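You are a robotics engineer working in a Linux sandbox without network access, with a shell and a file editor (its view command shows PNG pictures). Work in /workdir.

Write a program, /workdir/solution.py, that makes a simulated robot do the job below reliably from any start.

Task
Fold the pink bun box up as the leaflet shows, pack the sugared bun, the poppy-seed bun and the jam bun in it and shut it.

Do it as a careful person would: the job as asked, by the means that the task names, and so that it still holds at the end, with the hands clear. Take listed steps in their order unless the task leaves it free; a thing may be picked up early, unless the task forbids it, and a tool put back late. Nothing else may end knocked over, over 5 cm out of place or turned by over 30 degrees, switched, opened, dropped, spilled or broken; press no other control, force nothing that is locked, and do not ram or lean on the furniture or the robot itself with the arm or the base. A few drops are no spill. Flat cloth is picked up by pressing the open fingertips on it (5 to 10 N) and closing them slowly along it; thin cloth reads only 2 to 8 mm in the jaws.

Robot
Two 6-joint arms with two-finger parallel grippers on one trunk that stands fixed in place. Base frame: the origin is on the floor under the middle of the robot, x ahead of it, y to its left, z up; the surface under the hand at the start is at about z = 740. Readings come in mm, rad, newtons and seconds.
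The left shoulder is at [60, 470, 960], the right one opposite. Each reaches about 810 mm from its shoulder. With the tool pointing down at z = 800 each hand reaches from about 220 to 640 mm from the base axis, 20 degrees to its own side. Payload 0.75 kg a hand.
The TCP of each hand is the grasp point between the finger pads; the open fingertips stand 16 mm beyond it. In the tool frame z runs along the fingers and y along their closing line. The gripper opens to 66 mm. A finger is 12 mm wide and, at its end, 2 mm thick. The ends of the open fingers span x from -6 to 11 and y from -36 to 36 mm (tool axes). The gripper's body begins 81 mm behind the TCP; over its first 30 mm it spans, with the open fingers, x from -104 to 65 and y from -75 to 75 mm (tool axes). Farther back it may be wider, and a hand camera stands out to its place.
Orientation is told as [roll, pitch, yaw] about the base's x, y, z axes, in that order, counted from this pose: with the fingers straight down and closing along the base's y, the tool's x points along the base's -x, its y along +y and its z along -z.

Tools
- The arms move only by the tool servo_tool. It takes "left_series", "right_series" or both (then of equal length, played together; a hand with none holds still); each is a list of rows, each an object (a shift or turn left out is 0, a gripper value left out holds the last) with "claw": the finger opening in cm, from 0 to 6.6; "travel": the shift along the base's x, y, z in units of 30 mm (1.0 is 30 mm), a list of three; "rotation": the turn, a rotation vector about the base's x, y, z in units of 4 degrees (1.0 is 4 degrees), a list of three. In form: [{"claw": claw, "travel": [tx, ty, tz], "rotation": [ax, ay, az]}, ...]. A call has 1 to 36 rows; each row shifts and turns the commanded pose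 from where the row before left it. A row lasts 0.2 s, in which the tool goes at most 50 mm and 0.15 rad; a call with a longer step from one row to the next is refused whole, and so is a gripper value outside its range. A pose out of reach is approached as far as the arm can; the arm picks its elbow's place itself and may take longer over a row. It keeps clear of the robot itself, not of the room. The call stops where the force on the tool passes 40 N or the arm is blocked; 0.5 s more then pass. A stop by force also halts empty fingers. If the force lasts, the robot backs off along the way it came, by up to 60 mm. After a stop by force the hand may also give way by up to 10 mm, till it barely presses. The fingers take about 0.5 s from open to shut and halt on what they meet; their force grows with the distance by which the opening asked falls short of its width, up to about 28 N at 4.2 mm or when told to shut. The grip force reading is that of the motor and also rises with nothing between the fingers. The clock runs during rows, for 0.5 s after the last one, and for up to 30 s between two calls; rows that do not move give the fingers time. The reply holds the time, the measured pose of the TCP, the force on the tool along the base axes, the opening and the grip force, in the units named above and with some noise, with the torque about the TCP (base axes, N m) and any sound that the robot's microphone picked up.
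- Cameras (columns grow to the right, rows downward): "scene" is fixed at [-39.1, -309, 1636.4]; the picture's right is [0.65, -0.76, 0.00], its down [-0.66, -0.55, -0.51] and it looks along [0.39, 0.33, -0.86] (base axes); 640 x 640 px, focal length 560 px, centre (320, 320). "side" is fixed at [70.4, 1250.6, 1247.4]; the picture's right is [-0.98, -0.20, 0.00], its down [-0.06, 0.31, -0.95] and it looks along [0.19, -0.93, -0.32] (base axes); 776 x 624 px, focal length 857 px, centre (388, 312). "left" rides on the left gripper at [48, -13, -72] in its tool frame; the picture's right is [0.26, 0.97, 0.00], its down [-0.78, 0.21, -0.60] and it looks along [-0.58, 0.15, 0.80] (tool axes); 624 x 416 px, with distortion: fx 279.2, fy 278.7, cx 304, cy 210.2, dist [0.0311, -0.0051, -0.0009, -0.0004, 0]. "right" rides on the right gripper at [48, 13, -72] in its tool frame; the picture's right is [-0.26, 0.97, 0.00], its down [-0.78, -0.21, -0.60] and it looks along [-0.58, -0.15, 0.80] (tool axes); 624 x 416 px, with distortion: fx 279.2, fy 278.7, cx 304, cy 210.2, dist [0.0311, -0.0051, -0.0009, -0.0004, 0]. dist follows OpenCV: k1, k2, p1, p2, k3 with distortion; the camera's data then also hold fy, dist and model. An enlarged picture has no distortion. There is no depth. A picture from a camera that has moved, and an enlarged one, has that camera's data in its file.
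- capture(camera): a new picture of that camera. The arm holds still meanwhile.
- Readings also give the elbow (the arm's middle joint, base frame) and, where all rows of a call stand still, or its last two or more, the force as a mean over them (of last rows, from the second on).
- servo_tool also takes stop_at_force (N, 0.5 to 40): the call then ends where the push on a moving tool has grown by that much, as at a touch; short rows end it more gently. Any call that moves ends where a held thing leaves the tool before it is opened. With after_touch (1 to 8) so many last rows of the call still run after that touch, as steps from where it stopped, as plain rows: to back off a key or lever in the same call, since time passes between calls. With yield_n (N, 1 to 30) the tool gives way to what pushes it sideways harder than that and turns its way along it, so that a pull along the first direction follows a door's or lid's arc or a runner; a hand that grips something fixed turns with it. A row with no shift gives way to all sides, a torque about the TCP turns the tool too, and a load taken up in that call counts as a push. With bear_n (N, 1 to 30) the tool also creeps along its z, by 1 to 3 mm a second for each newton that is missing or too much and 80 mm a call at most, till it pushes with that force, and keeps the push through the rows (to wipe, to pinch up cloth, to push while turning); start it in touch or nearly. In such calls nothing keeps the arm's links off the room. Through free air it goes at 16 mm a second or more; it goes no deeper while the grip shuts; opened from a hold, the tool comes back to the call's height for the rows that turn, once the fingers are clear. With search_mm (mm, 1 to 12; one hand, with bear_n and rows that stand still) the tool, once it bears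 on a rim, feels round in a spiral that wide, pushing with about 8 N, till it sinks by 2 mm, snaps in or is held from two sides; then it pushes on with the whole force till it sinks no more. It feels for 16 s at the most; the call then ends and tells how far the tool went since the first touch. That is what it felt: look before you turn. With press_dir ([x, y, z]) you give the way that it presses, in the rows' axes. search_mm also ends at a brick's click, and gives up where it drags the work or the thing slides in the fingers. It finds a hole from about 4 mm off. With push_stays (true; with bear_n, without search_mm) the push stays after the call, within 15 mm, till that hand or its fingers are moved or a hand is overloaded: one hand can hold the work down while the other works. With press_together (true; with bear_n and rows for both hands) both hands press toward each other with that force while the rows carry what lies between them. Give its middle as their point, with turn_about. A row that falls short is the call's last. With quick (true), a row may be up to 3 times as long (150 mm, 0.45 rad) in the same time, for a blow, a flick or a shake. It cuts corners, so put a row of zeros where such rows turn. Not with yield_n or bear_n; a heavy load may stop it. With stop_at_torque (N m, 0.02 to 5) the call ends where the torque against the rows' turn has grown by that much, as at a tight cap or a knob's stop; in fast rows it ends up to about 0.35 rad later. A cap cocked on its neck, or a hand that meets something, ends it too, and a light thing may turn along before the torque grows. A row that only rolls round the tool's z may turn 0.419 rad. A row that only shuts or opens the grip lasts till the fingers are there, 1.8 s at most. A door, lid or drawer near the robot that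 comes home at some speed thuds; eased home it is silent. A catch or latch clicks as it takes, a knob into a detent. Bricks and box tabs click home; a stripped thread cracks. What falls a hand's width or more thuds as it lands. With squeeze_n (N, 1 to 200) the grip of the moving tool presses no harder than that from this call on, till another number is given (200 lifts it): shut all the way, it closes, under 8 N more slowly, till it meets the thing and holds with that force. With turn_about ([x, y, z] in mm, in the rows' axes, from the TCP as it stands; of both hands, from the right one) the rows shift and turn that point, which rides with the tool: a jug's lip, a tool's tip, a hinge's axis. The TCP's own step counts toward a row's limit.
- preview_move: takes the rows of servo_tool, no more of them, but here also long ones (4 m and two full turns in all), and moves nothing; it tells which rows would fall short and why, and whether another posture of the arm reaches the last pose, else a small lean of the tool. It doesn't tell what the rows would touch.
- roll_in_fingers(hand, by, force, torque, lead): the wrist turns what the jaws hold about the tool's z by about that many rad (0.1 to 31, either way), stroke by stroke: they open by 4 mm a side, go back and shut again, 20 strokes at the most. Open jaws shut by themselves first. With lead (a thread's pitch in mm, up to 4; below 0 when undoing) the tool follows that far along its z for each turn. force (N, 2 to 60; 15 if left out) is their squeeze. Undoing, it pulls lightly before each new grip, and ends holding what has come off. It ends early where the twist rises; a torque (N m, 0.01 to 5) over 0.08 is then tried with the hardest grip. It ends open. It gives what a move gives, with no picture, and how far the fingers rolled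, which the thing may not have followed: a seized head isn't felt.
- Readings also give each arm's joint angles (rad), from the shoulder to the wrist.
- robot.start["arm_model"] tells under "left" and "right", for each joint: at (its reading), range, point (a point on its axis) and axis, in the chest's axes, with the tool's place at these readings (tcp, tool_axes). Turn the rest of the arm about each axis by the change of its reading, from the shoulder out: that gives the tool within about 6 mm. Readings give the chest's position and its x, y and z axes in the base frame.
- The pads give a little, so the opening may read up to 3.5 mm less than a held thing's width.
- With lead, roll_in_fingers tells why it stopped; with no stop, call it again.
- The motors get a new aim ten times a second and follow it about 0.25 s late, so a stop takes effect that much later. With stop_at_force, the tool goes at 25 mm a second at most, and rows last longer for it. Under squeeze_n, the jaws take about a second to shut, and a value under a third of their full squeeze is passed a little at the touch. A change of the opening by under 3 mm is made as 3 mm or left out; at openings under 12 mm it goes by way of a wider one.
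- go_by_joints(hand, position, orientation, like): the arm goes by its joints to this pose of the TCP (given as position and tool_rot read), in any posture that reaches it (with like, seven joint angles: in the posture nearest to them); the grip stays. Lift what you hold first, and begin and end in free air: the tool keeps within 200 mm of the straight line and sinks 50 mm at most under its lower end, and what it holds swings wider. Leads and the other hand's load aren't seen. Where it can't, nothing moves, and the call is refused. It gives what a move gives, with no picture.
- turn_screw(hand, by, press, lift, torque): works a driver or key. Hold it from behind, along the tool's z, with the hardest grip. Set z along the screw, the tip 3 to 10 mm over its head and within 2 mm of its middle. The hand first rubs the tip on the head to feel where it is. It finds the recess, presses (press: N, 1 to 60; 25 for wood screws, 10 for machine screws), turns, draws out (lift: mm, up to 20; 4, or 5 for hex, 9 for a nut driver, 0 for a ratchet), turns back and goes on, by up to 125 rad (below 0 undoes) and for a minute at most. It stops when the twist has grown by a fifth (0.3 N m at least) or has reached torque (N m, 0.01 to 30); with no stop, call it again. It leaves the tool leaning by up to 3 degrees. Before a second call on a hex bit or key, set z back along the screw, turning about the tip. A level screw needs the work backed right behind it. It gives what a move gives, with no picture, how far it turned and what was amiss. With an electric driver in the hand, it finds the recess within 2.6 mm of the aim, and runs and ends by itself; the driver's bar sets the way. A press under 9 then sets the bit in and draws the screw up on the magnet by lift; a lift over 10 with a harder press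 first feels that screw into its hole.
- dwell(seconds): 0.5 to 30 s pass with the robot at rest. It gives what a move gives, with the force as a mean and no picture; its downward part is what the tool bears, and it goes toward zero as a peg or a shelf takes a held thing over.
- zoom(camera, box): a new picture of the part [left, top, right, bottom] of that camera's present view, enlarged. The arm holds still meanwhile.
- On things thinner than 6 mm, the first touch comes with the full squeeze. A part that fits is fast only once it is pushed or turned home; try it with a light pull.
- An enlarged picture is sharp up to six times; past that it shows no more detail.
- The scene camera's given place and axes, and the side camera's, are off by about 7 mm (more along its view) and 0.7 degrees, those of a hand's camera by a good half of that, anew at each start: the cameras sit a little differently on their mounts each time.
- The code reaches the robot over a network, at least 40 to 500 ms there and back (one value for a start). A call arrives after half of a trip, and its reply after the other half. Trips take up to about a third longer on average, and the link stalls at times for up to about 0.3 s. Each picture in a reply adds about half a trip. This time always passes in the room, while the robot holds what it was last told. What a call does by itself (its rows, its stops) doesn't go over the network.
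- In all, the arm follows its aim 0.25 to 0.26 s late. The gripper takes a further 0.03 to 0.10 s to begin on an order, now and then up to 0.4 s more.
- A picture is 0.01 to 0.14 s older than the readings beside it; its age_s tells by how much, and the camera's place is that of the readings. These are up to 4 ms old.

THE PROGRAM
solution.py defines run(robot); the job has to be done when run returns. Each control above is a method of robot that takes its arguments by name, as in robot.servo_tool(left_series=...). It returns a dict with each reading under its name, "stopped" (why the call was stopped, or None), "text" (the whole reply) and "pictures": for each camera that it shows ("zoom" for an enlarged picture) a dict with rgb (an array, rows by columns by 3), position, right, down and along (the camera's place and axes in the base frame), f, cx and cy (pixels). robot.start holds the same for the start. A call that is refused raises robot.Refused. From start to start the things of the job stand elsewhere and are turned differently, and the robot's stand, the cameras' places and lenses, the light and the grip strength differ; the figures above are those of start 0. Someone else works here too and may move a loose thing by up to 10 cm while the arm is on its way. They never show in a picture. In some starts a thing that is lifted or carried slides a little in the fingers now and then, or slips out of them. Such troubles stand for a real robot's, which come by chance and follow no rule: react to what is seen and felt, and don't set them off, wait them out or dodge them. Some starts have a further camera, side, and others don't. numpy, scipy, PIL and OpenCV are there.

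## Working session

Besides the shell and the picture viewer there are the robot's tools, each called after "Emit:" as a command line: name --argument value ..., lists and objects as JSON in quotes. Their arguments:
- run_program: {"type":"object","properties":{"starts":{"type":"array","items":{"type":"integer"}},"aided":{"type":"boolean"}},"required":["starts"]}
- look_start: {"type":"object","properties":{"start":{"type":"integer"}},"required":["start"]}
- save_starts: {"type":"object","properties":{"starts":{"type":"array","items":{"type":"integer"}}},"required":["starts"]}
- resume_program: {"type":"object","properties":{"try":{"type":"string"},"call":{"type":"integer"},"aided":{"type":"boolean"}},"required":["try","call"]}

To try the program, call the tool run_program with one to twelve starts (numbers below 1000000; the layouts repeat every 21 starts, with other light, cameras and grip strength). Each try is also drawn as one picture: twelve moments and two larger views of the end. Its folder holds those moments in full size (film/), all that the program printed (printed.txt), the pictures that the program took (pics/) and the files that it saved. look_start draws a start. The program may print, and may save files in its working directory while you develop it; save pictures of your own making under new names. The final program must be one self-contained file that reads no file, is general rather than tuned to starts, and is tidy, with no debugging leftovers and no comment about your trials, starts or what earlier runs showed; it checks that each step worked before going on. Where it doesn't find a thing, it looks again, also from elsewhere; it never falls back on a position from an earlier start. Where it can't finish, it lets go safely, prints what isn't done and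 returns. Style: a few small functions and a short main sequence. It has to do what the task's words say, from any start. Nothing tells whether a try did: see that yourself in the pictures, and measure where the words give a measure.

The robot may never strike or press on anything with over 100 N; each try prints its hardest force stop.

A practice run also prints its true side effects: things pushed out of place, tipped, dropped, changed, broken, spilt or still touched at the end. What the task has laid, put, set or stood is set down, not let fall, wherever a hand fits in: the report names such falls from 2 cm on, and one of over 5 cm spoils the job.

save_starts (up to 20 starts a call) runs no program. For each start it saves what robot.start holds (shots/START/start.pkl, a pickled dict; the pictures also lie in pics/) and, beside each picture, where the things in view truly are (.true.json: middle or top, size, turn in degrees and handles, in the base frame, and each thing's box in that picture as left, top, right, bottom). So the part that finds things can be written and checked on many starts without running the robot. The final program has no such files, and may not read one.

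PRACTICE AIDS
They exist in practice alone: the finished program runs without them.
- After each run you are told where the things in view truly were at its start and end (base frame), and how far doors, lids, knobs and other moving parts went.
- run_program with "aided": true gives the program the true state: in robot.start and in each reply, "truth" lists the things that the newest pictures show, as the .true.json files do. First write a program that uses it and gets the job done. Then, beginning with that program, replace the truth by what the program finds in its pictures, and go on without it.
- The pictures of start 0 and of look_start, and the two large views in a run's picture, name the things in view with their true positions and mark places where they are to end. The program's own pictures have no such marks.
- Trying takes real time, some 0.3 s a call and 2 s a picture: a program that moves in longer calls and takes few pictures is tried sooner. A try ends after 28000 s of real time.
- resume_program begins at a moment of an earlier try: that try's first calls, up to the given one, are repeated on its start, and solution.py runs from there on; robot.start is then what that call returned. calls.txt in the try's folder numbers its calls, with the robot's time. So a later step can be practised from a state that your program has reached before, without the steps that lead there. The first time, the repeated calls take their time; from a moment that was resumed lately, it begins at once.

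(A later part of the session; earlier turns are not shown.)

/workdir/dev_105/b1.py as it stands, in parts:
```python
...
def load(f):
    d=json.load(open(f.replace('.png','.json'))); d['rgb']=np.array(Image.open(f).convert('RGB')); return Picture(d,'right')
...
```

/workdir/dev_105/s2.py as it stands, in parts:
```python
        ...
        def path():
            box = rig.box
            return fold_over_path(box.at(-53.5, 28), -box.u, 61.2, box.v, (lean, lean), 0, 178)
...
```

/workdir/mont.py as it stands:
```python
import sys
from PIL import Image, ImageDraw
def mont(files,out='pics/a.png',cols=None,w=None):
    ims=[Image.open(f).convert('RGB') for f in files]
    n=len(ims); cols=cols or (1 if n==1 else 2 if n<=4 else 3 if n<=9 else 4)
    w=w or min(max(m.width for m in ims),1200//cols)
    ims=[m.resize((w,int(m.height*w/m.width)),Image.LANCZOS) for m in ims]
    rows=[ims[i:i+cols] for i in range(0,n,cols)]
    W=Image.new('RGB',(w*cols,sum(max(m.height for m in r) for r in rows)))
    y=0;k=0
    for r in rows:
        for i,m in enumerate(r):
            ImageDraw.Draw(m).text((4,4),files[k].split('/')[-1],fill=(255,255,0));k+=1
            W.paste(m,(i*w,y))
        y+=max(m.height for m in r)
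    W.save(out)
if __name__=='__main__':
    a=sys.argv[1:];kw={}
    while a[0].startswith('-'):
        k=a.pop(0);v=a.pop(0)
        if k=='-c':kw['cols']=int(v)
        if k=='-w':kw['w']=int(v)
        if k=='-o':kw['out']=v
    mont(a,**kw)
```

```bash
cd /workdir; cat dev/lid.py dev/main.py dev/bun.py
```

```text
# ---------------------------------------------------------------- packing

# Each bun's place in the box, with the hand's pitch and its lean away from the nearer side wall.
BUN_PLACES = {'sugared': (15, 56, 18, 16), 'poppy-seed': (15, -56, 18, -15), 'jam': (-3, 0, 12, 3)}
BUN_DEPTH = 6


def find_buns(rig, wanted):
    """Look over the table from one place after another until the wanted buns have been seen."""
    found = {}
    for tip in LOOKOUTS['right']:
        rig.station('right', vec(*tip))
        for camera in ('right', 'scene'):
            picture = rig.eyes.shoot(camera)
            plan = Plan(picture, rig.eyes.view(picture), TABLE + PLATTER)
            rims = plan.rims()
            for kind, top in plan.tops().items():
                if (rims * top).max() > 0.4:
                    found.setdefault(kind, plan.best(rims * top))
            if all(kind in found for kind in wanted):
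                return found
    raise Trouble('a bun is not to be seen')


def see_bun(rig, kind, centre):
    """Where the bun is, seen from close above, or None if it is not about there."""
    picture = rig.eyes.shoot('right')
    plan = Plan(picture, rig.eyes.view(picture), centre[2] - BUN_HEIGHT / 2)
    fit = plan.circles() * (plan.tops()[kind] > 0.3) * (np.linalg.norm(BUN_GRID[..., :2] - centre[:2], axis=2) < 30)
    return plan.best(fit) if fit.max() > 0.5 else None


def bun_pose(centre, ahead, pitch, lean=0):
    R = aim(between(between(-UP, np.cross(UP, ahead), lean), ahead, pitch), -ahead)
    return Pose(centre + R[:, 2] * BUN_DEPTH, R, 66)


def bun_route(box, kind, grasp):
    """From a grasp, low over the table and round the lid's wing, to the bun's place in the box."""
    u, v, pitch, lean = BUN_PLACES[kind]
    tilt = np.hypot(lean, pitch - np.degrees(np.arccos(-grasp.R[2, 2])))
    down = bun_pose(box.at(u, v, CARD + BUN_HEIGHT / 2 + 1 + 18 * sind(tilt)), vec(1, 0, 0), pitch, lean)
    lifted = grasp.moved(UP * 12).drawn_back(28)
    aside = lifted.moved((0, min(0, box.origin[1] - 250 - lifted.tip[1]), 0))
    over = [Pose(tip, down.R) for tip in (box.origin + (25, -250, 50), box.origin + (-8, -175, 88), box.at(u - 16, v, 88))]
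    route = [grasp.moved(UP * 12), lifted, aside, *over, down.drawn_back(50), down.drawn_back(14), down]
    return [pose.moved(claw=0) for pose in route]


def choose_grasp(rig, kind, buns):
    """Where the box has to stand, and the hand's heading and pitch, for the most room round a bun."""
    rim = np.array([between(vec(24, 0, 0), vec(0, 24, 0), angle) + UP * 6 for angle in range(0, 360, 20)])
    others = [centre + rim for other, centre in buns.items() if other != kind]
    box, options = Box(rig.packing_place, rig.box.angles), []
    for shift in (0, 130):
        walls = box.surface() + vec(0, shift, 0)
        for yaw, pitch in product(range(-70, 36, 15), (5, 12, 18, 25, 32, 38)):
            grasp = bun_pose(buns[kind], about(UP, yaw)[:, 0], pitch)
            path = [grasp, *bun_route(box, kind, grasp)]
            near = [grasp, grasp.drawn_back(80), *(path[2].toward(path[3], part) for part in (0, 0.3, 0.6))]
            room = min(min(pose.clearance(walls) - 6, pose.clearance(np.vstack([walls, *others])), 10) for pose in near)
            merit = room - abs(pitch - BUN_PLACES[kind][2]) / 5 - abs(yaw - 10) / 40 - shift / 40
            options.append((merit, path, box.place + (0, shift, 0), (about(UP, yaw)[:, 0], pitch)))
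    options.sort(key=lambda option: -option[0])
    return options[rig.first_in_reach('right', (option[1] for option in options))][2:]


def set_down(rig, pose):
    """Lower the bun until it stands, open the fingers a little and draw them out."""
    arm = rig.arms['right']
    rig.move({'right': pose}, step=3)
    rig.hands.grip('right', min(arm.width + 10, 66))
    rig.move({'right': [arm.goal.drawn_back(25), arm.goal.drawn_back(70).moved(UP * 15)]}, step=10)


def deliver(rig, kind, grasp):
    """Carry the gripped bun into the box; if the box is not as it should be, take it back."""
    way = bun_route(Box(rig.packing_place, rig.box.angles), kind, grasp)[:4]
    rig.move({'right': way}, step=15, turn=5)
    try:
        arrange(rig, carry, rig.packing_place, (10, 10, 5))
        way += bun_route(rig.box, kind, grasp)[4:6]
        rig.move({'right': way[4:]}, step=15, turn=5)
        rig.locate('right')
    except Trouble:
        rig.move({'right': way[::-1]}, step=15, turn=5)
        set_down(rig, grasp.moved(claw=0))
        raise
    route = bun_route(rig.box, kind, grasp)
    rig.hands.settle({'right': route[5:-1]}, step=10)
    set_down(rig, route[-1])


def pack_bun(rig, kind):
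    buns, arm = find_buns(rig, [kind]), rig.arms['right']
    if (np.abs((buns[kind] - rig.box.origin) @ rig.box.R)[:2] < (40, 90)).all():
        return
    if rig.platter.gap(buns[kind]) > 15:
        buns[kind] -= UP * PLATTER
    place, hand = choose_grasp(rig, kind, buns)
    arrange(rig, carry, place, (8, 8, 4))
    grasp = bun_pose(buns[kind], *hand)
    rig.travel('right', grasp.drawn_back(50).moved(UP * 10), 20, bun_route(Box(rig.packing_place, rig.box.angles), kind, grasp))
    centre = see_bun(rig, kind, buns[kind])
    if centre is None:
        raise Trouble(f'the {kind} bun was moved')
    grasp = bun_pose(centre, *hand)
    rig.hands.settle({'right': [grasp.drawn_back(35), grasp]}, step=10)
    rig.hands.grip('right', 0, 3.5)
    rig.hands.wait(1)
    if arm.width < 38:
        raise Trouble(f'the {kind} bun is not in the fingers')
    deliver(rig, kind, grasp)
    rig.move({'right': arm.goal.moved(claw=66)})
    packed = see_bun(rig, kind, rig.box.at(*BUN_PLACES[kind][:2], CARD + BUN_HEIGHT / 2))
    rig.move({'right': Pose(rig.box.at(-18, -190, 110), arm.goal.R)}, step=35)
    if packed is None:
        raise Trouble(f'the {kind} bun is not in the box')


# ---------------------------------------------------------------- shutting

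LID_BACK, LID_TILT = -6, 52
# The lid's and the tuck's angles while the tuck is led in behind the front wall.
TUCK_IN = [(LID_TILT, angle) for angle in (*range(0, 114, 14), 118)] + [(56, 118), (60, 118), (64, 116), (68, 112)]


def wing_path(box, side):
    out, lid = box.v * SIDES[side], box.turns[NAMES.index('lid')]
    hinge = box.on('lid', 115.4 + 70, 98 * SIDES[side])
    return roll_path(hinge, out, lid[:, 2], between(-lid[:, 0], -out, 80), lid[:, 0], 42)


def lid_clamp(box, side, angle, along=70, across=70, off=2):
    """The jaws have the lid between them, coming from one side."""
    box = box.folded({'lid': angle})
    return Pose(box.on('lid', 115.4 + along, across * SIDES[side], off), wing_path(box, side)[0].R, 0)


def roll_wing(rig, side):
    rig.look(side)
    path = wing_path(rig.box, side)
    rig.hands.settle({side: path[0]})
    rig.move({side: path[1:]}, step=10)


def take_right_wing(rig, lid, push):
    """Lay the right wing against the lid and keep both in the jaws."""
    path = wing_path(rig.box, 'right')
    rig.travel('right', path[0].drawn_back(45), 20, path + [lid_clamp(rig.box, 'right', angle) for angle in (0, 30, 60)])
    roll_wing(rig, 'right')
    rig.clamp('right', LID_AND_WING)
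    rig.move({'right': lid_clamp(rig.box, 'right', lid).moved(push=-UP * push)})
    rig.eyes.expect('right wing', 172, 2)


def fold_wings(rig):
    """Each hand steadies the lid while the other folds a wing. The right hand keeps its hold."""
    def steady(angle):
        return lid_clamp(rig.box, 'left', angle, 92, 84, 0)

    rig.approach('left', steady(rig.box.angles['lid']).drawn_back(85).moved(claw=50), 20, wing_path(rig.box, 'left'))
    rig.hands.settle({'left': steady(rig.box.angles['lid']).moved(claw=40)})
    rig.clamp('left', ONE_LAYER)
    rig.move({'left': [steady(LID_BACK), steady(LID_BACK).moved(push=-UP * 6)]}, step=5)
    rig.eyes.expect('lid', LID_BACK, 3)
    take_right_wing(rig, LID_BACK, 6)
    rig.let_go('left', 40, 85)
    rig.hands.settle({'left': wing_path(rig.box, 'left')[0].drawn_back(45)}, step=12)
    roll_wing(rig, 'left')
    rig.hands.wait(4)
    goal, box = rig.arms['left'].goal, rig.box
    rig.move({'left': [goal.moved(-box.u * 15, 50), *(goal.moved(box.v * far - box.u * 24, 66) for far in (20, 90))]}, step=10)
    rig.check('left', 'left wing')


def tuck_pose(box, lid, tuck, gap=0):
    """The shut fingers touch the tuck's outer face."""
    box, R = box.folded({'lid': lid, 'tuck': tuck}), aim(between(-UP, box.u, 11), -box.u)
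    normal = -box.turns[NAMES.index('tuck')][:, 2]
    return Pose(box.on('tuck', 220 + 38, -10, -CARD / 2 - gap - 4.9 * abs(normal @ R[:, 0])), R, 0, -normal * tuck / 50)


def lead_tuck_in(rig):
    """The right hand brings the lid down while the left bends the tuck in behind the front wall and takes the lid over."""
    box = rig.box
    rig.station('left', READY['left'])
    rig.move({'right': [lid_clamp(box, 'right', angle) for angle in np.linspace(box.angles['lid'], LID_TILT, 5)]}, step=8, turn=4)
    rig.eyes.expect('lid', LID_TILT - 1, 3)
    rig.eyes.expect('back', 91, 1)
    rig.eyes.loosen(6, 3)
    rig.approach('left', tuck_pose(box, LID_TILT, 0, 25).moved(UP * 20), 20, [tuck_pose(box, *row) for row in TUCK_IN])
    box = rig.box
    for lid, tuck in TUCK_IN:
        pose = tuck_pose(box, lid, tuck)
        rig.move({'left': pose, 'right': lid_clamp(box, 'right', lid).moved(push=-pose.push)}, step=8, turn=4)
        if rig.arms['left'].lag() > 16:
            raise Trouble('the tuck does not bend in')
    rig.move({'left': [pose.moved(-box.u * 15), pose.moved(UP * 60 - box.u * 25), lid_press(box, lid, 50)],
              'right': rig.arms['right'].goal.moved()}, step=12)
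    rig.eyes.expect('lid', lid - 1, 3)
    rig.eyes.expect('tuck', 105, 5)
    rig.eyes.loosen(8, 4)
    rig.locate('left')
    rig.move({'left': lid_press(rig.box, rig.box.angles['lid'], 1)}, step=8)
    rig.hands.grip('right', 12)
    rig.move({'right': rig.arms['right'].goal.drawn_back(90)}, step=8)


def lid_press(box, lid, gap=0, push=0):
    box, R = box.folded({'lid': lid}), aim(between(-UP, box.u, 11), -box.u)
    return Pose(box.on('lid', 115.4 + 88, 0, -CARD / 2 - gap), R, 0, -UP * push)


def press_lid(rig):
    """The left hand presses the lid shut."""
    box = rig.box
    for lid, push in ((72, 0), (78, 1), (84, 2), (89, 3), (90, 5), (90, 8)):
        rig.move({'left': lid_press(box, lid, 0, push)}, step=4)
        if rig.arms['left'].lag() > 16:
            raise Trouble('the lid does not go down')
    rig.hands.wait(10)
    rig.move({'left': [lid_press(box, 90, 5), lid_press(box, 90, 80), lid_press(box, 90, 90).moved(claw=66)]}, step=10)
    rig.hands.wait(5)
    for crease in ('tuck', 'left wing', 'right wing'):
        rig.eyes.expect(crease, 92, 1)
    rig.eyes.loosen(4, 2)
    rig.check('left', 'lid')


# ---------------------------------------------------------------- the job

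FIRST_EDGES = ['right inner', 'right back ear', 'front', 'left back ear']


def lift_edges(rig):
    pull_clear(rig)
    for crease in FIRST_EDGES:
        if not raised(rig.box, crease):
            arrange(rig, drag, rig.flat_place, (6, 6, 3) if crease == FIRST_EDGES[0] else (15, 30, 8))
            pinch_up(rig, crease)


def fold_front(rig):
    if not rig.stays('front'):
        arrange(rig, drag, rig.flat_place, (25, 30, 12))
        sweep_over(rig, 'left', 'front', 158, 8, SWEEP_LEANS)
        for side in SIDES:
            rig.eyes.expect(f'{side} front ear', -12, 3)
        rig.check('left', 'front')


def steady_box(rig, side):
    """Put the box where the work on one of its sides can be done; the left side is worked with the right wall held."""
    if side == 'right':
        arrange(rig, carry, np.maximum(rig.flat_place, (360, 196, 0)), (17, 14, 6))
    else:
        arrange(rig, carry, rig.packing_place, (12, 12, 6))
        take_wall(rig, 'right', 'right', 18)


def fold_back_ear(rig, side):
    if not rig.stays(f'{side} back ear'):
        steady_box(rig, 'right')
        sweep_over(rig, side, f'{side} back ear', 163, 1, SWEEP_LEANS[2:])
        rig.check(side, f'{side} back ear')


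def fold_front_ear(rig, side):
    if not rig.stays(f'{side} front ear'):
        steady_box(rig, side)
        if side == 'right':
            take_wall(rig, 'left', 'front', 10)
        roll_ear(rig, side)


def crease_side(rig, side):
    steady_box(rig, side)
    pinch_up(rig, f'{side} inner')
    if side == 'right':
        hold(rig, 'left', 8)
    if not rig.stays(f'{side} inner'):
        crease_inner(rig, side)
    if not rig.stays(f'{side} outer'):
        crease_outer(rig, side)


def close_side(rig, side):
    if side not in rig.locked or rig.box.angles[f'{side} outer'] < LOCKED[1]:
        rig.locked.discard(side)
        steady_box(rig, side)
        if side == 'right':
            raise_back(rig)
        lock_wall(rig, side)
    note_locked(rig, side)


def shut_lid(rig):
    if rig.box.angles['lid'] < 20:
        arrange(rig, carry, rig.packing_place, (15, 15, 7))
    if rig.box.angles['lid'] < 60:
        if rig.stays('left wing'):
            take_right_wing(rig, rig.box.angles['lid'], 0)
        else:
            fold_wings(rig)
        lead_tuck_in(rig)
    elif rig.stays('lid'):
        return
    else:
        rig.approach('left', lid_press(rig.box, rig.box.angles['lid'], 40), 20)
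    press_lid(rig)


def steps():
    """Each step: what it does, how, and the creases that it works on."""
    yield 'find the blank and the buns', survey, None
    yield 'lift the edges of the flaps', lift_edges, FIRST_EDGES
    yield 'fold the front wall up', fold_front, ['front']
    for side in SIDES:
        yield f'fold the {side} back ear in', partial(fold_back_ear, side=side), [f'{side} back ear']
    for side, also in (('right', ['back']), ('left', [])):
        wall = [f'{side} outer', f'{side} inner']
        yield f'fold the {side} front ear in', partial(fold_front_ear, side=side), [f'{side} front ear']
        yield f'crease the {side} side', partial(crease_side, side=side), wall
        yield f'lock the {side} wall', partial(close_side, side=side), [*also, *wall, f'{side} top']
    for kind in BUN_PLACES:
        yield f'pack the {kind} bun', partial(pack_bun, kind=kind), []
    yield 'shut the lid', shut_lid, ['lid', 'tuck', 'left wing', 'right wing']


def withdraw(rig):
    """Get both hands clear, whatever they were doing."""
    for name in (*SIDES, *SIDES):
        try:
            rig.park(name)
        except (Trouble, rig.robot.Refused):
            continue


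def attempt(rig, step, creases):
    """Do a step; after trouble, withdraw, look at the box afresh and try again. Tells whether it worked."""
    rig.trouble = None
    for _ in range(5):
        try:
            if rig.trouble and creases is not None:
                rig.review(creases)
            step(rig)
            rig.park(*SIDES)
            return True
        except (Trouble, rig.robot.Refused) as trouble:
            rig.trouble = trouble
            withdraw(rig)
    return False


def run(robot):
    rig, job = Rig(robot), list(steps())
    for index, (_, step, creases) in enumerate(job):
        if not attempt(rig, step, creases):
            print(f'Stopped: {rig.trouble}. Not done: ' + ', '.join(text for text, *_ in job[index:]) + '.')
            return
    print('The box is folded, packed and shut.')


BUN_RADIUS, BUN_HEIGHT, PLATTER = 25.5, 24, 10
BUN_CELL = 1.5
BUN_GRID = np.moveaxis(np.mgrid[180:760:BUN_CELL, -560:240:BUN_CELL, 0:1][..., 0], 0, -1)
NEIGHBOURS = (np.mgrid[-26:27, -26:27].T @ [1, 1j]).T * BUN_CELL


def ring(inner, outer):
    weights = np.clip(np.minimum(abs(NEIGHBOURS) - inner, outer - abs(NEIGHBOURS)) / BUN_CELL + 0.5, 0, 1)
    return weights / weights.sum()


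class Platter:
    """The oblong platter, as told by the row of buns on it."""

    def __init__(self, buns):
        self.middle = np.mean(buns, 0)
        along = np.linalg.svd(buns - self.middle)[2][0]
        self.along = along * np.sign(along[0])
        self.across = np.cross(UP, self.along)

    def gap(self, points):
        """How far the nearest of the points lies outside its edge; below zero if one lies within."""
        return (np.abs((points - self.middle) @ np.c_[self.along, self.across]) - (130, 52)).max(-1).min()


class Plan:
    """A picture laid out over the table, to find buns that stand at a given height. Each map has a value for each cell."""

    def __init__(self, picture, view, floor):
        self.picture, self.view, self.floor = picture, view, floor
        cast = np.median(picture.yellow[(picture.grey > 90) & (picture.pink < 0.1)])
        self.tan = np.clip((picture.yellow - cast - 0.05) / 0.12, 0, 1)

    def laid_out(self, image, height):
        """The image as it lies on a level above the floor, and where that level is seen."""
        points = BUN_GRID + UP * (self.floor + height)
        pixels = self.picture.project(points, self.view).astype(np.float32)
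        seen = cv2.remap(self.picture.dark, pixels, None, cv2.INTER_NEAREST, borderValue=1) == 0
        seen &= (points - self.view[0]) @ self.view[1][:, 2] > 30
        return cv2.remap(np.float32(image), pixels, None, cv2.INTER_LINEAR), np.float32(seen)

    @staticmethod
    def ring_mean(image, seen, *radii):
        """The mean of what is seen on a ring round each cell, and how much of that ring is seen."""
        total, part = (cv2.filter2D(each, -1, ring(*radii), borderType=cv2.BORDER_CONSTANT) for each in (image * seen, seen))
        return total / np.maximum(part, 0.05), part

    def rims(self):
        """From afar, a bun shows a tan rim with nothing tan round it."""
        crust, seen = self.laid_out(self.tan, BUN_HEIGHT / 2)
        rim = self.ring_mean(crust, seen, BUN_RADIUS - 3.5, BUN_RADIUS)[0]
        crust = self.laid_out(self.tan, 5)[0] * self.laid_out(self.tan, BUN_HEIGHT - 5)[0]
        close = self.ring_mean(crust, seen, BUN_RADIUS + 0.5, BUN_RADIUS + 5.5)[0]
        beyond, part = self.ring_mean(crust, seen, BUN_RADIUS + 6, BUN_RADIUS + 11)
        return np.maximum(rim - close - beyond * 2.5, 0) * np.clip(part * 3 - 1.3, 0, 1)

    def circles(self):
        """From close above, a bun shows a round outline."""
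        image, seen = self.laid_out(np.log(cv2.GaussianBlur(self.picture.colour, (0, 0), 1) + 20), BUN_HEIGHT / 2 + 3)
        slope = cv2.Sobel(image, -1, 0, 1) + 1j * cv2.Sobel(image, -1, 1, 0)
        edge = (slope ** 2).sum(2) / ((abs(slope) ** 2).sum(2) + 0.06) * seen
        circle = ring(BUN_RADIUS - 2, BUN_RADIUS + 2.5) * np.exp(2j * np.angle(NEIGHBOURS))
        return cv2.filter2D(edge.real, -1, circle.real) + cv2.filter2D(edge.imag, -1, circle.imag)

    def tops(self):
        """The buns differ by their tops: white, brown, or with a red spot."""
        brown = self.ring_mean(*self.laid_out(self.tan, BUN_HEIGHT - 1), 12, 17)[0]
        red = self.ring_mean(*self.laid_out((self.picture.pink > 0.5) & (self.tan < 0.5), BUN_HEIGHT - 1), -2, 15)[0]
        jam = np.minimum(red / 0.2, 1)
        return {'sugared': np.clip(2 - 5 * brown, 0, 2) * (1 - jam), 'poppy-seed': brown * (1 - jam), 'jam': jam}

    def best(self, fit):
        return BUN_GRID[np.unravel_index(fit.argmax(), fit.shape)] + UP * (self.floor + BUN_HEIGHT / 2)
```

Emit:
save_starts --starts '[219,303,211]'

```text
shots/219: start.pkl, pics/000_scene.true.json, pics/000_right.true.json, pics/000_left.true.json, pics/000_side.true.json
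shots/303: start.pkl, pics/000_scene.true.json, pics/000_right.true.json, pics/000_left.true.json, pics/000_side.true.json
shots/211: start.pkl, pics/000_scene.true.json, pics/000_right.true.json, pics/000_left.true.json, pics/000_side.true.json
```

```bash
cd /workdir; cat dev/core.py; sed -n 80,140p dev/dbg.py
```

```text
import gc
from functools import partial
from itertools import product

import cv2
import numpy as np
from scipy.ndimage import map_coordinates
from scipy.optimize import differential_evolution
from scipy.spatial.transform import Rotation

# Lengths are in mm, forces in N; angles are in degrees except for joints and rotation vectors.

TABLE = 740.0
UP = np.array([0.0, 0.0, 1.0])
DOWNWARD = np.diag([-1.0, 1.0, -1.0])


class Trouble(Exception):
    """A step cannot be done or did not work."""


def vec(*values):
    return np.array(values, float)


def unit(v):
    return v / (np.linalg.norm(v, axis=-1, keepdims=True) + 1e-12)


def rotation(v):
    return cv2.Rodrigues(np.asarray(v, float))[0]


def rotvec(R):
    return Rotation.from_matrix(R).as_rotvec()


def about(axis, degrees):
    return rotation(axis * np.radians(degrees))


def sind(degrees):
    return np.sin(np.radians(degrees))


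def cosd(degrees):
    return np.cos(np.radians(degrees))


def between(a, b, degrees):
    """The direction that lies so many degrees from a toward b, the two being square to each other."""
    return a * cosd(degrees) + b * sind(degrees)


def aim(fingers, bulk):
    """The tool's axes for fingers that point one way, with the hand's bulky side toward another."""
    z = unit(fingers)
    x = unit(z * (bulk @ z) - bulk)
    return np.array([x, np.cross(z, x), z]).T


# ---------------------------------------------------------------- arms

LINKS = np.array([[0, 0, 0], [59.55, 0, 299.7], [0, 0, 200], [0, 0, 100], [0, 0, 104.7], [0, 0, 95]])
JOINT_LOW = vec(-3.0, -1.78, 0.1, -3.0, -1.8, -3.0)
JOINT_HIGH = vec(3.0, 1.2, 3.05, 3.0, 2.15, 3.0)
RELAXED = vec(0, 0, 1.5, 0, 1.5, 0)
STIFFNESS = vec(65, 280, 250, 50, 75, 25)
TIP_X, TIP_Z = 3.8, 15.0
CLAW_STEP = 3.3
# The hand as blocks (low and high corner) in the tool's axes, from the point between the fingertips.
HAND = np.array([[[-11, -41, -14], [8, 41, 0]], [[-23, -52, -40], [14, 52, -14]], [[-34, -60, -86], [24, 60, -40]],
                 [[-32, -78, -115], [22, 78, -86]], [[22, -26, -107], [57, 26, -82]], [[-130, -26, -152], [-80, 26, -112]],
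                 [[-60, -32, -240], [20, 32, -115]]], float)
HAND_CORNERS = np.array([corner for block in HAND for corner in product(*block.T)])
STAND_FRONT, STAND_TOP = 156, 884


class Pose:
    """Where the point between the fingertips is to be, with the opening and the push to exert."""

    def __init__(self, tip, R, claw=None, push=(0, 0, 0)):
        self.tip, self.R, self.claw, self.push = np.array(tip, float), R, claw, np.array(push, float)

    def moved(self, shift=(0, 0, 0), claw=None, push=(0, 0, 0)):
        return Pose(self.tip + shift, self.R, self.claw if claw is None else claw, push)

    def drawn_back(self, distance):
        return self.moved(-self.R[:, 2] * distance)

    def toward(self, other, part):
        R = rotation(rotvec(other.R @ self.R.T) * part) @ self.R
        claw = None if None in (self.claw, other.claw) else self.claw + (other.claw - self.claw) * part
        return Pose(self.tip + (other.tip - self.tip) * part, R, claw, self.push + (other.push - self.push) * part)

    def angle_to(self, other):
        return np.degrees(np.linalg.norm(rotvec(other.R @ self.R.T)))

    def clearance(self, points):
        local = (points - self.tip) @ self.R
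        return min(np.linalg.norm(local - np.clip(local, *block), axis=1).min() for block in HAND)

    def meets_stand(self, room=0):
        x, _, z = (self.tip + HAND_CORNERS @ self.R.T).T
        return ((x < STAND_FRONT + room) & (z < STAND_TOP + room)).any()


class Arm:
    """Kinematics of one arm, the errors of its readings, and the give of its joints."""

    def __init__(self, name, reply):
        self.name, self.side = name, 1 if name == 'left' else -1
        self.shoulder = vec(60, 470 * self.side, 960.2)
        self.axes = np.array([[0, 0, -1], [0, 1, 0], [0, 1, 0], [0, 0, -1], [0, 1, 0], [0, 0, -1]], float)
        self.axes[:, 2] *= self.side
        self.error = np.zeros((3, 6))
        self.bias = np.zeros(6)
        self.read(reply)
        self.aim = self.forward(self.q + self.sag(self.q))[:2]
        self.goal = self.pose()

    def read(self, reply):
        R = Rotation.from_euler('xyz', reply[self.name + '_tool_rot']).as_matrix() @ DOWNWARD
        self.reading = np.array(reply[self.name + '_position']), R
        joints = np.delete(reply[self.name + '_joint angles'], 2)
        p, Q, J = self.forward(joints)[:3]
        miss = np.r_[(self.reading[0] - p) / 1000, rotvec(R @ Q.T) * 0.1]
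        J = J * vec(1, 1, 1, 0.1, 0.1, 0.1)[:, None]
        self.q = joints + np.linalg.solve(J.T @ J + 0.01 * np.eye(6), J.T @ miss)
        self.width = reply[self.name + '_width']
        self.force = np.array(reply.get(self.name + '_mean force', reply[self.name + '_wrist_force']))

    def forward(self, q):
        p, R, points, axes = self.shoulder, np.eye(3), [], []
        for axis, angle, link in zip(self.axes, q, LINKS):
            points.append(p)
            axes.append(R @ axis)
            R = R @ rotation(axis * angle)
            p = p + R @ link
        points, axes = np.array(points), np.array(axes)
        return p, R, np.vstack([np.cross(axes, p - points).T / 1000, axes.T]), points

    def inverse(self, p, R, near):
        wrist = p - R[:, 2] * (LINKS[4, 2] + LINKS[5, 2]) - self.shoulder
        far, upper, fore = np.linalg.norm(wrist), np.linalg.norm(LINKS[1]), LINKS[2, 2] + LINKS[3, 2]
        if not 100 < far < upper + fore - 1:
            raise Trouble(f'a pose is out of the {self.name} arm\'s reach')
        heading, slope = np.arctan2(wrist[1], wrist[0]), np.arctan2(np.hypot(*wrist[:2]), wrist[2])
        lift = slope - np.arccos((upper ** 2 + far ** 2 - fore ** 2) / (2 * upper * far))
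        lift -= np.arctan2(LINKS[1, 0], LINKS[1, 2])
        dip = slope + np.arccos((fore ** 2 + far ** 2 - upper ** 2) / (2 * fore * far))
        M = (rotation([0, 0, heading]) @ rotation([0, dip, 0])).T @ R
        a, b, c = np.arctan2(M[1, 2], M[0, 2]), np.arccos(np.clip(M[2, 2], -1, 1)), np.arctan2(M[2, 1], -M[2, 0])
        options = np.array([[heading, lift, dip - lift, a, b, c], [heading, lift, dip - lift, a + np.pi, -b, c + np.pi]])
        options[:, [0, 3, 5]] *= -self.side
        options = near + (options - near + np.pi) % (2 * np.pi) - np.pi
        return options[np.argmin(np.abs(options - near).sum(1))]

    def weight(self, q):
        """Torque of the links' weight about each joint, in N m."""
        p, R, J, points = self.forward(q)
        centres = [(points[1] + points[2]) / 2, (points[2] + points[4]) / 2, points[4] * 0.45 + p * 0.55 - R[:, 0] * 12]
        torque = np.zeros(6)
        for centre, newtons, last in zip(centres, (7.8, 7.8, 8.8), (2, 3, 6)):
            torque[:last] += (np.cross(centre - points, -UP) * J[3:].T).sum(1)[:last] * newtons / 1000
        return torque

    def sag(self, q):
        return self.bias - self.weight(q) * vec(0, 2.1, 3.0, 8, 10, 0) / 1000

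    def friction(self, q):
        return (vec(3.5, 3.5, 3.5, 3, 2.5, 5) + np.abs(self.weight(q)) * vec(0, 1.25, 1.6, 0, 0, 0)) / 1000

    def correction(self, q, error=None):
        """Shift and turn from the tool's pose as read to its true one."""
        error = self.error if error is None else error
        p, _, J, _ = self.forward(q)
        twist = J @ error[0] + np.r_[error[1, 3:] + np.cross(error[1, :3], p - self.shoulder) / 1000, error[1, :3]]
        return twist[:3], rotation(twist[3:] / 1000)

    def pose(self):
        shift, turn = self.correction(self.q)
        R = turn @ self.reading[1]
        return Pose(self.reading[0] + shift + R @ vec(TIP_X, 0, TIP_Z), R, self.width)

    def lag(self):
        return np.linalg.norm(self.pose().tip - self.goal.tip)

    def joints_for(self, pose, near):
        tcp = pose.tip - pose.R @ vec(TIP_X, 0, TIP_Z)
        q = near
        for _ in range(2):
            shift, turn = self.correction(q)
            q = self.inverse(tcp - shift, turn.T @ pose.R, near)
        if (q < JOINT_LOW).any() or (q > JOINT_HIGH).any():
            raise Trouble(f'a pose is beyond the {self.name} arm\'s joints')
        return q

    def posture(self, poses, spare=8):
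        """Joints at the first pose from which the arm can follow all the poses with a little to spare, or None."""
        if any(pose.meets_stand() for pose in poses):
            return None
        poses = [pose.moved(unit(pose.tip - self.shoulder) * spare) for pose in poses]
        for flipped in (False, True):
            try:
                q = self.inverse(poses[0].tip, poses[0].R, RELAXED)
                if flipped:
                    q = (q * vec(1, 1, 1, 1, -1, 1) + vec(1, 1, 1, 2, 1, 2) * np.pi) % (2 * np.pi) - np.pi
                first = q = self.joints_for(poses[0], q)
                for before, pose in zip(poses, poses[1:]):
                    for part in np.linspace(0, 1, 3 + int(before.angle_to(pose) / 12))[1:]:
                        q = self.joints_for(before.toward(pose, part), q)
                return first
            except Trouble:
                continue
        return None

    def reaches(self, poses):
        return self.posture(poses) is not None

    def rows(self, poses):
        """Servo rows through the poses, led ahead by what friction, weight and the push take away."""
        rows, q, lead = [], self.q, np.zeros(6)
        for pose in poses + [poses[-1], None]:
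            if pose is None:
                pose, lead = poses[-1], lead * 0
            ahead = self.joints_for(pose, q)
            lead = np.where(np.abs(ahead - q) > 4e-4, np.sign(ahead - q), lead)
            q = ahead
            load = self.forward(q)[2][:3].T @ pose.push / STIFFNESS
            p, R = self.forward(q + lead * self.friction(q) + self.sag(q) + load)[:2]
            rows.append((p, R))
        claws = [poses[-1].claw] * 3
        for pose in poses[-2::-1]:
            near_start = abs(pose.claw - self.goal.claw) < CLAW_STEP
            claws.append(claws[-1] if abs(pose.claw - claws[-1]) < CLAW_STEP else self.goal.claw if near_start else pose.claw)
        self.goal, self.goal_q = poses[-1], q
        return [(*row, claw) for row, claw in zip(rows, claws[::-1])]


class Hands:
    """Moves both arms along paths of poses."""

    def __init__(self, robot):
        self.robot = robot
        self.arms = {name: Arm(name, robot.start) for name in ('left', 'right')}
        self.clicked = False

    def take(self, reply):
        for arm in self.arms.values():
            arm.read(reply)
        self.clicked |= 'click' in reply['text'].lower()
        return reply

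    def place(self, name, pose, near=RELAXED):
        """Go by the joints, which also makes the commanded pose known."""
        arm = self.arms[name]
        q = arm.joints_for(pose, near)
        p, R = arm.forward(q + arm.sag(q))[:2]
        angles = Rotation.from_matrix(R @ DOWNWARD).as_euler('xyz')
        self.take(self.robot.go_by_joints(hand=name, position=p.tolist(), orientation=angles.tolist(),
                                          like=np.insert(q, 2, 0).tolist()))
        arm.aim, arm.goal = (p, R), pose.moved(claw=arm.goal.claw)

    def sample(self, paths, step, turn):
        """Cut paths with equally many poses into steps that both hands take together."""
        last = {name: self.arms[name].goal for name in paths}
        steps = {name: [] for name in paths}
        for i in range(max(map(len, paths.values()))):
            ahead = {name: path[min(i, len(path) - 1)] for name, path in paths.items()}
            count = 1
            for name, pose in ahead.items():
                pose = ahead[name] = pose.moved(claw=last[name].claw if pose.claw is None else None, push=pose.push)
                count = max(count, np.linalg.norm(pose.tip - last[name].tip) / step, pose.angle_to(last[name]) / turn,
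                            abs(pose.claw - last[name].claw) / 22, np.linalg.norm(pose.push - last[name].push) / 5)
            count = int(np.ceil(count - 1e-6))
            for name, pose in ahead.items():
                steps[name] += [last[name].toward(pose, (k + 1) / count) for k in range(count)]
            last = ahead
        return steps

    def move(self, paths, step=25, turn=6, may_stop=False, **options):
        """Follow the paths, given by hand as a pose or a list of poses."""
        paths = {name: path if isinstance(path, list) else [path] for name, path in paths.items()}
        aims = {name: self.arms[name].rows(poses) for name, poses in self.sample(paths, step, turn).items()}
        series = {name: [] for name in aims}
        for row in zip(*aims.values()):
            shifts = [(p - self.arms[name].aim[0], rotvec(R @ self.arms[name].aim[1].T))
                      for name, (p, R, _) in zip(aims, row)]
            parts = int(max(max(np.linalg.norm(d) / 49, np.linalg.norm(w) / 0.147) for d, w in shifts)) + 1
            for name, (p, R, claw), (d, w) in zip(aims, row, shifts):
                series[name] += [{'travel': (d / 30 / parts).tolist(), 'rotation': (np.degrees(w) / 4 / parts).tolist(),
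                                  'claw': float(np.clip(claw / 10, 0, 6.6))}] * parts
                self.arms[name].aim = p, R
        for i in range(0, len(next(iter(series.values()))), 36):
            stopped = self.play({name: rows[i:i + 36] for name, rows in series.items()}, **options)
            if stopped and may_stop:
                return
            if stopped:
                raise Trouble(stopped)

    def play(self, series, **options):
        """Send rows to the arms. Gives the reason if they were not played out."""
        reply = self.take(self.robot.servo_tool(**{name + '_series': rows for name, rows in series.items()}, **options))
        stopped = reply['stopped'] or ('an arm cannot go where it has to' if 'out of reach' in reply['text'] else None)
        for arm in self.arms.values() if stopped else ():
            arm.aim, arm.goal = arm.forward(arm.q + arm.sag(arm.q))[:2], arm.pose().moved(claw=arm.goal.claw)
        return stopped

    def grip(self, name, claw, squeeze=200):
        self.arms[name].goal.claw = claw
        self.play({name: [{'claw': claw / 10}]}, squeeze_n=squeeze)

    def wait(self, seconds):
        self.take(self.robot.dwell(seconds=seconds))

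    def settle(self, paths, within=1.0, **options):
        """Move through free air, then creep up on the last poses until the readings agree."""
        self.move(paths, **options)
        for _ in range(4):
            off = {name: self.arms[name].goal for name in paths if self.arms[name].lag() > within}
            if not off:
                break
            for name in off:
                arm = self.arms[name]
                arm.bias += np.clip(arm.goal_q - arm.q, -0.01, 0.01) * 0.35
            self.move(off)
_init = Trouble.__init__
def t_init(self, *a):
    _init(self, *a); self.where = where()
Trouble.__init__ = t_init
_withdraw = withdraw
def withdraw(rig):
    e = sys.exc_info()[1]; log('  TROUBLE', rig.robot.calls, getattr(e, 'where', 'REFUSED'), str(e)[:150], '|', rig.robot.folds()); TROUBLES.append(e)
    if len(TROUBLES) < 4: rig.robot.snap('trouble', rig.box.at(0, 0, 70), 260)
    if len(TROUBLES) > MAX_TROUBLES: raise SystemError('too many')
    _withdraw(rig)
_see = see_bun
def see_bun(rig, kind, centre):
    r = _see(rig, kind, centre); T = rig.robot.truth.get(kind + ' bun'); t = vec(*T['centre']) if T else 0
    log('   bun', kind, t, 'coarse', centre - t, 'fine', None if r is None else r - t, 'inbox', (t - rig.box.origin) @ rig.box.R); return r
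import io
DUMPS = [0]
_pinit = Picture.__init__
def p_init(self, data, camera, arm=None):
    _pinit(self, data, camera, arm); self.data = data
Picture.__init__ = p_init
def dump(tag, eyes, pictures, extra):
    ps = []
    for p in pictures:
        b = io.BytesIO(); Image.fromarray(p.rgb).save(b, 'PNG', compress_level=1)
        ps.append(dict(data={k: v for k, v in p.data.items() if k != 'rgb'}, png=b.getvalue(), camera=p.camera, q=p.q, reading=p.reading))
    DUMPS[0] += 1; r = eyes.robot
    pickle.dump(dict(x=eyes.x, P=eyes.P, pictures=ps, extra=extra, truth=r.truth, fresh=r.fresh, calls=r.calls, last={k: v for k, v in r.last.items() if k != 'pictures'}), open(f'd{DUMPS[0]:02d}_{tag}.pkl', 'wb'))
_search = Eyes.search
def search(self, pictures, reach, turn, creases=()):
    who = sys._getframe(1).f_code.co_name
    if who in ('review', 'locate') or who == 'check' and REVIEW_ALL: dump(who, self, pictures, creases)
    t = time.process_time(); _search(self, pictures, reach, turn, creases)
    (trace if who in ('check', 'survey') else log)(f'   SEARCH<{who} {self.robot.calls} {time.process_time() - t:.0f}s', self.box.place, errs(RIG[0]))
Eyes.search = search
REVIEW_ALL = False
TROUBLES = []; MAX_TROUBLES = 4; UNTIL = None; RESUME = None; AFTER = lambda rig: None
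def checkpoint(rig, i):
    state = dict(i=i, calls=rig.robot.calls, eyes={k: v for k, v in vars(rig.eyes).items() if k not in ('hands', 'robot')}, truth=rig.robot.truth, last={k: v for k, v in rig.robot.last.items() if k != 'pictures'},
                 rig={k: v for k, v in vars(rig).items() if k not in ('hands', 'robot', 'arms', 'move', 'eyes', 'trouble', 'platter')}, platter=vars(rig.platter),
                 arms={n: {**vars(a), 'goal': vars(a.goal)} for n, a in rig.arms.items()})
    pickle.dump(state, open(f'ck_{i}.pkl', 'wb'))
def run(robot):
    robot = Spy(robot); first = 0
    if RESUME: state = pickle.loads(base64.b64decode(RESUME)); robot.start = state['last']
    rig = RIG[0] = Rig(robot)
    if RESUME:
        first = state['i'] + 1
        vars(rig.eyes).update(state['eyes']); vars(rig).update(state['rig']); rig.platter = Platter.__new__(Platter); vars(rig.platter).update(state['platter']); rig.locked |= {s for s, k in (('right', 7), ('left', 10)) if first > k}; robot.calls = state['calls']; robot.truth = state['truth']
        for n, a in rig.arms.items(): vars(a).update(state['arms'][n]); a.goal = Pose(**a.goal)
    try:
        for i, (text, step, creases) in enumerate(steps()):
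            if i < first: continue
            if not attempt(rig, step, creases): log('FAILED', i, text); break
            log(f'OK {i} c={robot.calls} t={robot.t:.0f}', robot.folds(), '|', errs(rig), *([rig.flat_place, rig.packing_place] if i == 0 else [])); checkpoint(rig, i)
            if REVIEW_ALL: dump('step', rig.eyes, rig.overview(), creases)
            if i == UNTIL: break
        AFTER(rig)
    except Exception:
        log(traceback.format_exc()[-600:] if not isinstance(sys.exc_info()[1], SystemError) else 'GAVE UP')
```

```bash
cd /workdir; python3 - <<'E'
import json,glob,os
rows={}
for d in glob.glob('shots/*'):
    n=int(d.split('/')[-1]); f=d+'/pics/000_scene.true.json'
    if not os.path.exists(f): continue
    T=json.load(open(f)); T=T if isinstance(T,list) else T.get('things',T)
    b=[t for t in T if t['name']=='pink bun box']
    p=[t for t in T if t['name']=='bun platter']
    if b: rows.setdefault(n%21,[]).append((n,[round(x) for x in b[0]['centre'][:2]],round(b[0]['yaw']+90), [round(x) for x in p[0]['centre'][:2]] if p else None, round(p[0]['yaw']) if p else None))
for k in sorted(rows): print(k,sorted(rows[k])[:5])
E
python3 mont.py -c 2 shots/219/pics/000_scene.png shots/303/pics/000_scene.png runs/107_start219/v04_trouble.png runs/107_start219/pics/008_scene.png
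```

```text
0 [(0, [282, 162], -14, [381, -192], -83), (21, [282, 163], -14, [381, -192], -83), (42, [282, 162], -14, [381, -192], -83)]
1 [(1, [366, 112], 21, [469, -197], -98), (22, [366, 112], 21, [469, -197], -98), (43, [366, 112], 21, [469, -197], -98), (211, [366, 112], 21, [469, -197], -98)]
2 [(2, [312, 71], 27, [478, -330], -157), (23, [312, 71], 27, [478, -330], -157), (44, [312, 71], 27, [478, -330], -157)]
3 [(3, [382, 265], 3, None, None), (24, [382, 265], 3, [460, -124], -108), (45, [382, 265], 3, [460, -123], -108)]
4 [(4, [336, 70], -39, [499, -262], 60), (25, [337, 69], -39, [499, -263], 60), (46, [336, 70], -39, [499, -262], 60)]
5 [(5, [301, 163], -27, [426, -260], -172), (26, [301, 163], -27, [426, -260], -172), (47, [301, 163], -27, [426, -260], -172)]
6 [(6, [376, 36], -13, [520, -292], 151), (27, [376, 36], -13, [520, -292], 151), (48, [376, 36], -13, [520, -292], 151)]
7 [(7, [310, 30], -17, [482, -203], -107), (28, [310, 30], -17, [482, -203], -107), (49, [310, 30], -17, [482, -203], -107)]
8 [(8, [264, 301], 19, [419, -153], 101), (29, [264, 301], 19, None, None), (50, [264, 301], 19, [419, -153], 101)]
9 [(9, [327, 121], -32, [490, -243], 88), (30, [327, 121], -32, None, None), (51, [327, 121], -32, [490, -243], 88), (219, [327, 122], -32, [491, -243], 88), (303, [327, 121], -32, [490, -243], 88)]
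10 [(10, [320, 189], -22, [357, -216], 54), (31, [320, 189], -22, [357, -216], 54), (52, [320, 189], -22, [357, -216], 54)]
11 [(11, [328, 246], -9, None, None), (32, [328, 246], -9, None, None), (53, [328, 246], -9, None, None)]
12 [(12, [281, 60], 34, [498, -365], -128), (33, [281, 60], 34, None, None), (54, [281, 60], 34, None, None)]
13 [(13, [340, 68], 15, [515, -193], 7), (34, [340, 68], 15, [515, -193], 7), (55, [340, 68], 15, None, None)]
14 [(14, [319, 96], 8, [554, -263], -159), (35, [319, 96], 8, None, None), (56, [319, 96], 8, [554, -263], -159)]
15 [(15, [352, 149], 24, [365, -217], 118), (36, [352, 149], 24, [365, -217], 118), (57, [352, 149], 24, [365, -217], 118)]
16 [(16, [273, 157], 16, [483, -213], -23), (37, [273, 157], 16, [483, -213], -23), (58, [273, 157], 16, [483, -213], -23), (79, [273, 157], 16, [483, -213], -23), (100, [273, 157], 16, [483, -213], -23)]
17 [(17, [292, 184], 18, None, None), (38, [292, 184], 18, [442, -180], -164)]
18 [(18, [386, 114], -33, None, None), (39, [386, 114], -33, None, None)]
19 [(19, [432, 194], 12, None, None), (40, [432, 194], 12, None, None)]
20 [(20, [344, 169], -25, [507, -249], 146), (41, [344, 169], -25, [507, -249], 146)]
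```

View /workdir/pics/a.png

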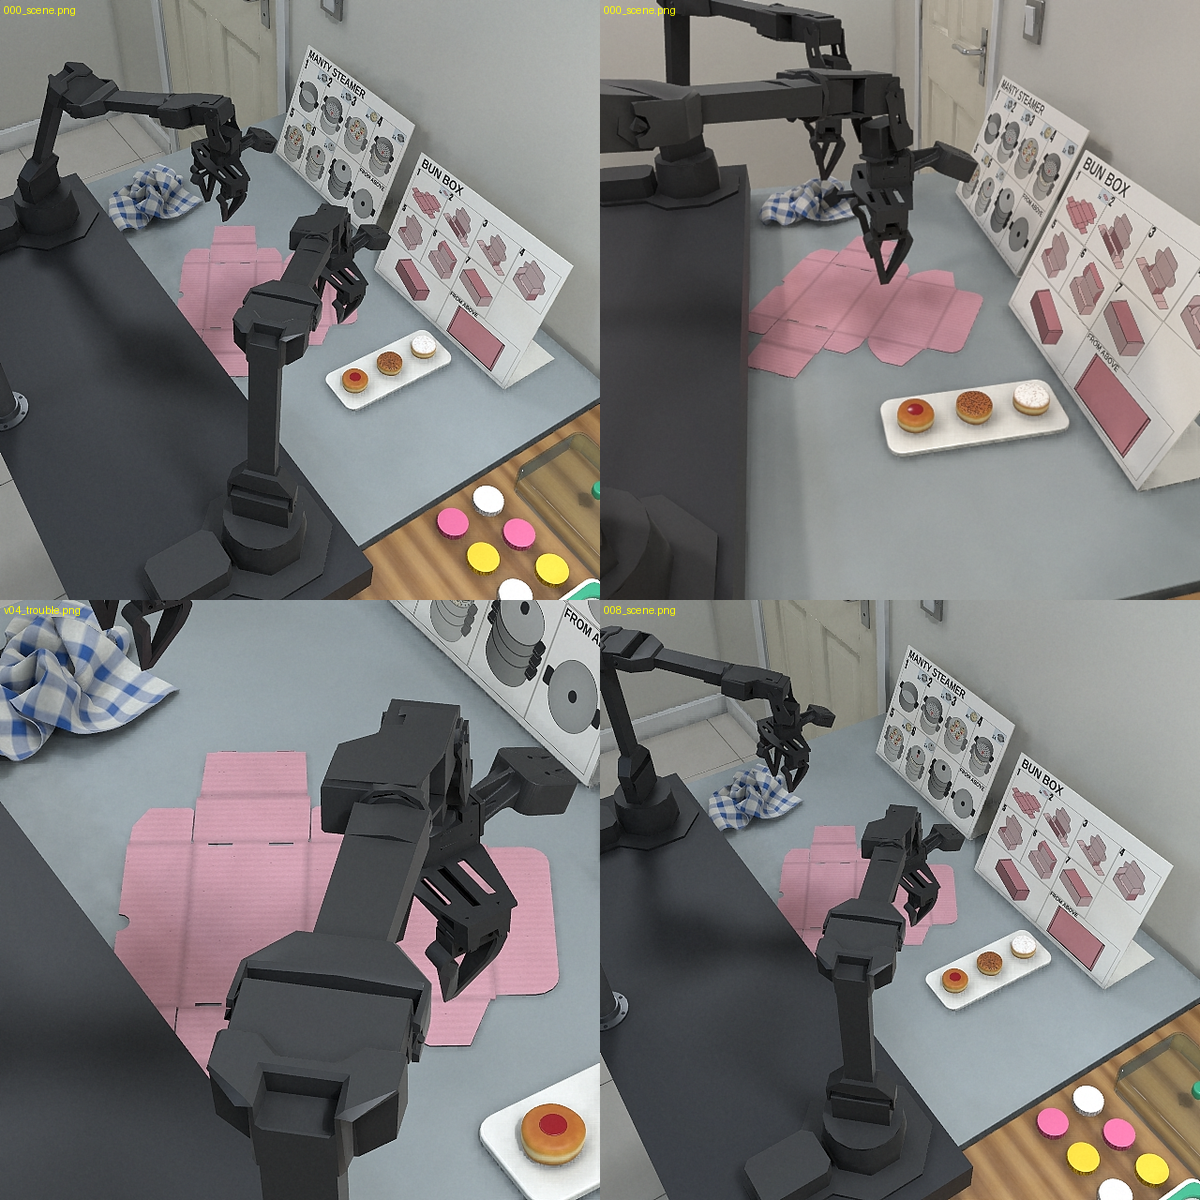

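```bash
cd /workdir; nproc; ls -d runs/* | wc -l; ls runs/*/pics/006_left.png | wc -l; cat runs/107_start219/pics/006_left.json; cat runs/107_start219/calls.txt | head -12 | cut -c1-250; cat dev/rep.py; df -h . | tail -1
```

```text
2
219
114
{"position": [246.2, 204.2, 1086.0], "right": [-0.2584, 0.9661, 0.0023], "down": [0.7761, 0.2061, 0.596], "along": [0.5752, 0.1557, -0.803], "f": 279.2, "cx": 304.0, "cy": 210.2, "fy": 278.7, "dist": [0.0311, -0.0051, -0.0009, -0.0004, 0], "model": "radial", "age_s": 0.03}1 1.3 s servo_tool
2 3.1 s go_by_joints
3 4.5 s servo_tool
4 5.6 s go_by_joints
5 5.8 s capture
6 6.1 s capture
7 6.4 s capture
8 9.2 s capture
9 9.5 s zoom
10 11.2 s servo_tool
11 12.6 s go_by_joints
12 14.0 s servo_tool
import pickle, io, glob, sys, numpy as np
from types import SimpleNamespace as NS
from PIL import Image
G = {}
exec(open('/workdir/final.py').read(), G); globals().update({k: v for k, v in G.items() if not k.startswith('__')})
np.set_printoptions(precision=0, suppress=True, linewidth=220)
def ab(k): return ''.join(w[0] for w in k.split()) if ' ' in k else k
def load(f):
    d = pickle.load(open(f, 'rb'))
    hands = Hands(NS(start=d['last'])); E = Eyes(hands); E.adopt(d['x'].copy(), d['P'].copy())
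    pics = [Picture({**p['data'], 'rgb': np.array(Image.open(io.BytesIO(p['png'])))}, p['camera'], None if p['q'] is None else NS(q=p['q'], reading=p['reading'])) for p in d['pictures']]
    T = d['truth']; place = vec(*T['box']['centre'][:2], T['box']['yaw'] + 90)
    angles = {k: T[k]['now'] for k in CREASES if k in T}
    return E, pics, d['extra'], place, angles, d
def errs(E, place, angles, lim=4):
    b = E.box
    return f"err{b.place - place} " + ' '.join(f"{ab(k)}{b.angles[k] - a:+.0f}" for k, a in angles.items() if abs(b.angles[k] - a) > lim)
def overlay(E, pic):
    im = pic.rgb.copy(); box = E.box; view = E.view(pic)
    for i, (_, _, _, o) in enumerate(PANELS.values()):
        P = box.points(np.full(len(o), i), np.c_[o, np.zeros(len(o))])
        if ((P - view[0]) @ view[1][:, 2]).min() > 20: cv2.polylines(im, [np.round(pic.project(P, view) * 8).astype(np.int32)], True, (0, 255, 255), 1, cv2.LINE_AA, 3)
    return im
def show(ims, out='/workdir/pics/a.png', cols=2, w=600):
    ims = [cv2.resize(m, (w, int(m.shape[0] * w / m.shape[1]))) for m in ims]
    rows = [ims[i:i + cols] for i in range(0, len(ims), cols)]
    W = np.zeros((sum(max(m.shape[0] for m in r) for r in rows), w * cols, 3), np.uint8); y = 0
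    for r in rows:
        for i, m in enumerate(r): W[y:y + m.shape[0], i * w:(i + 1) * w] = m
        y += max(m.shape[0] for m in r)
    Image.fromarray(W).save(out)
/dev/vda        252G  9.6G   72G  12% /
```

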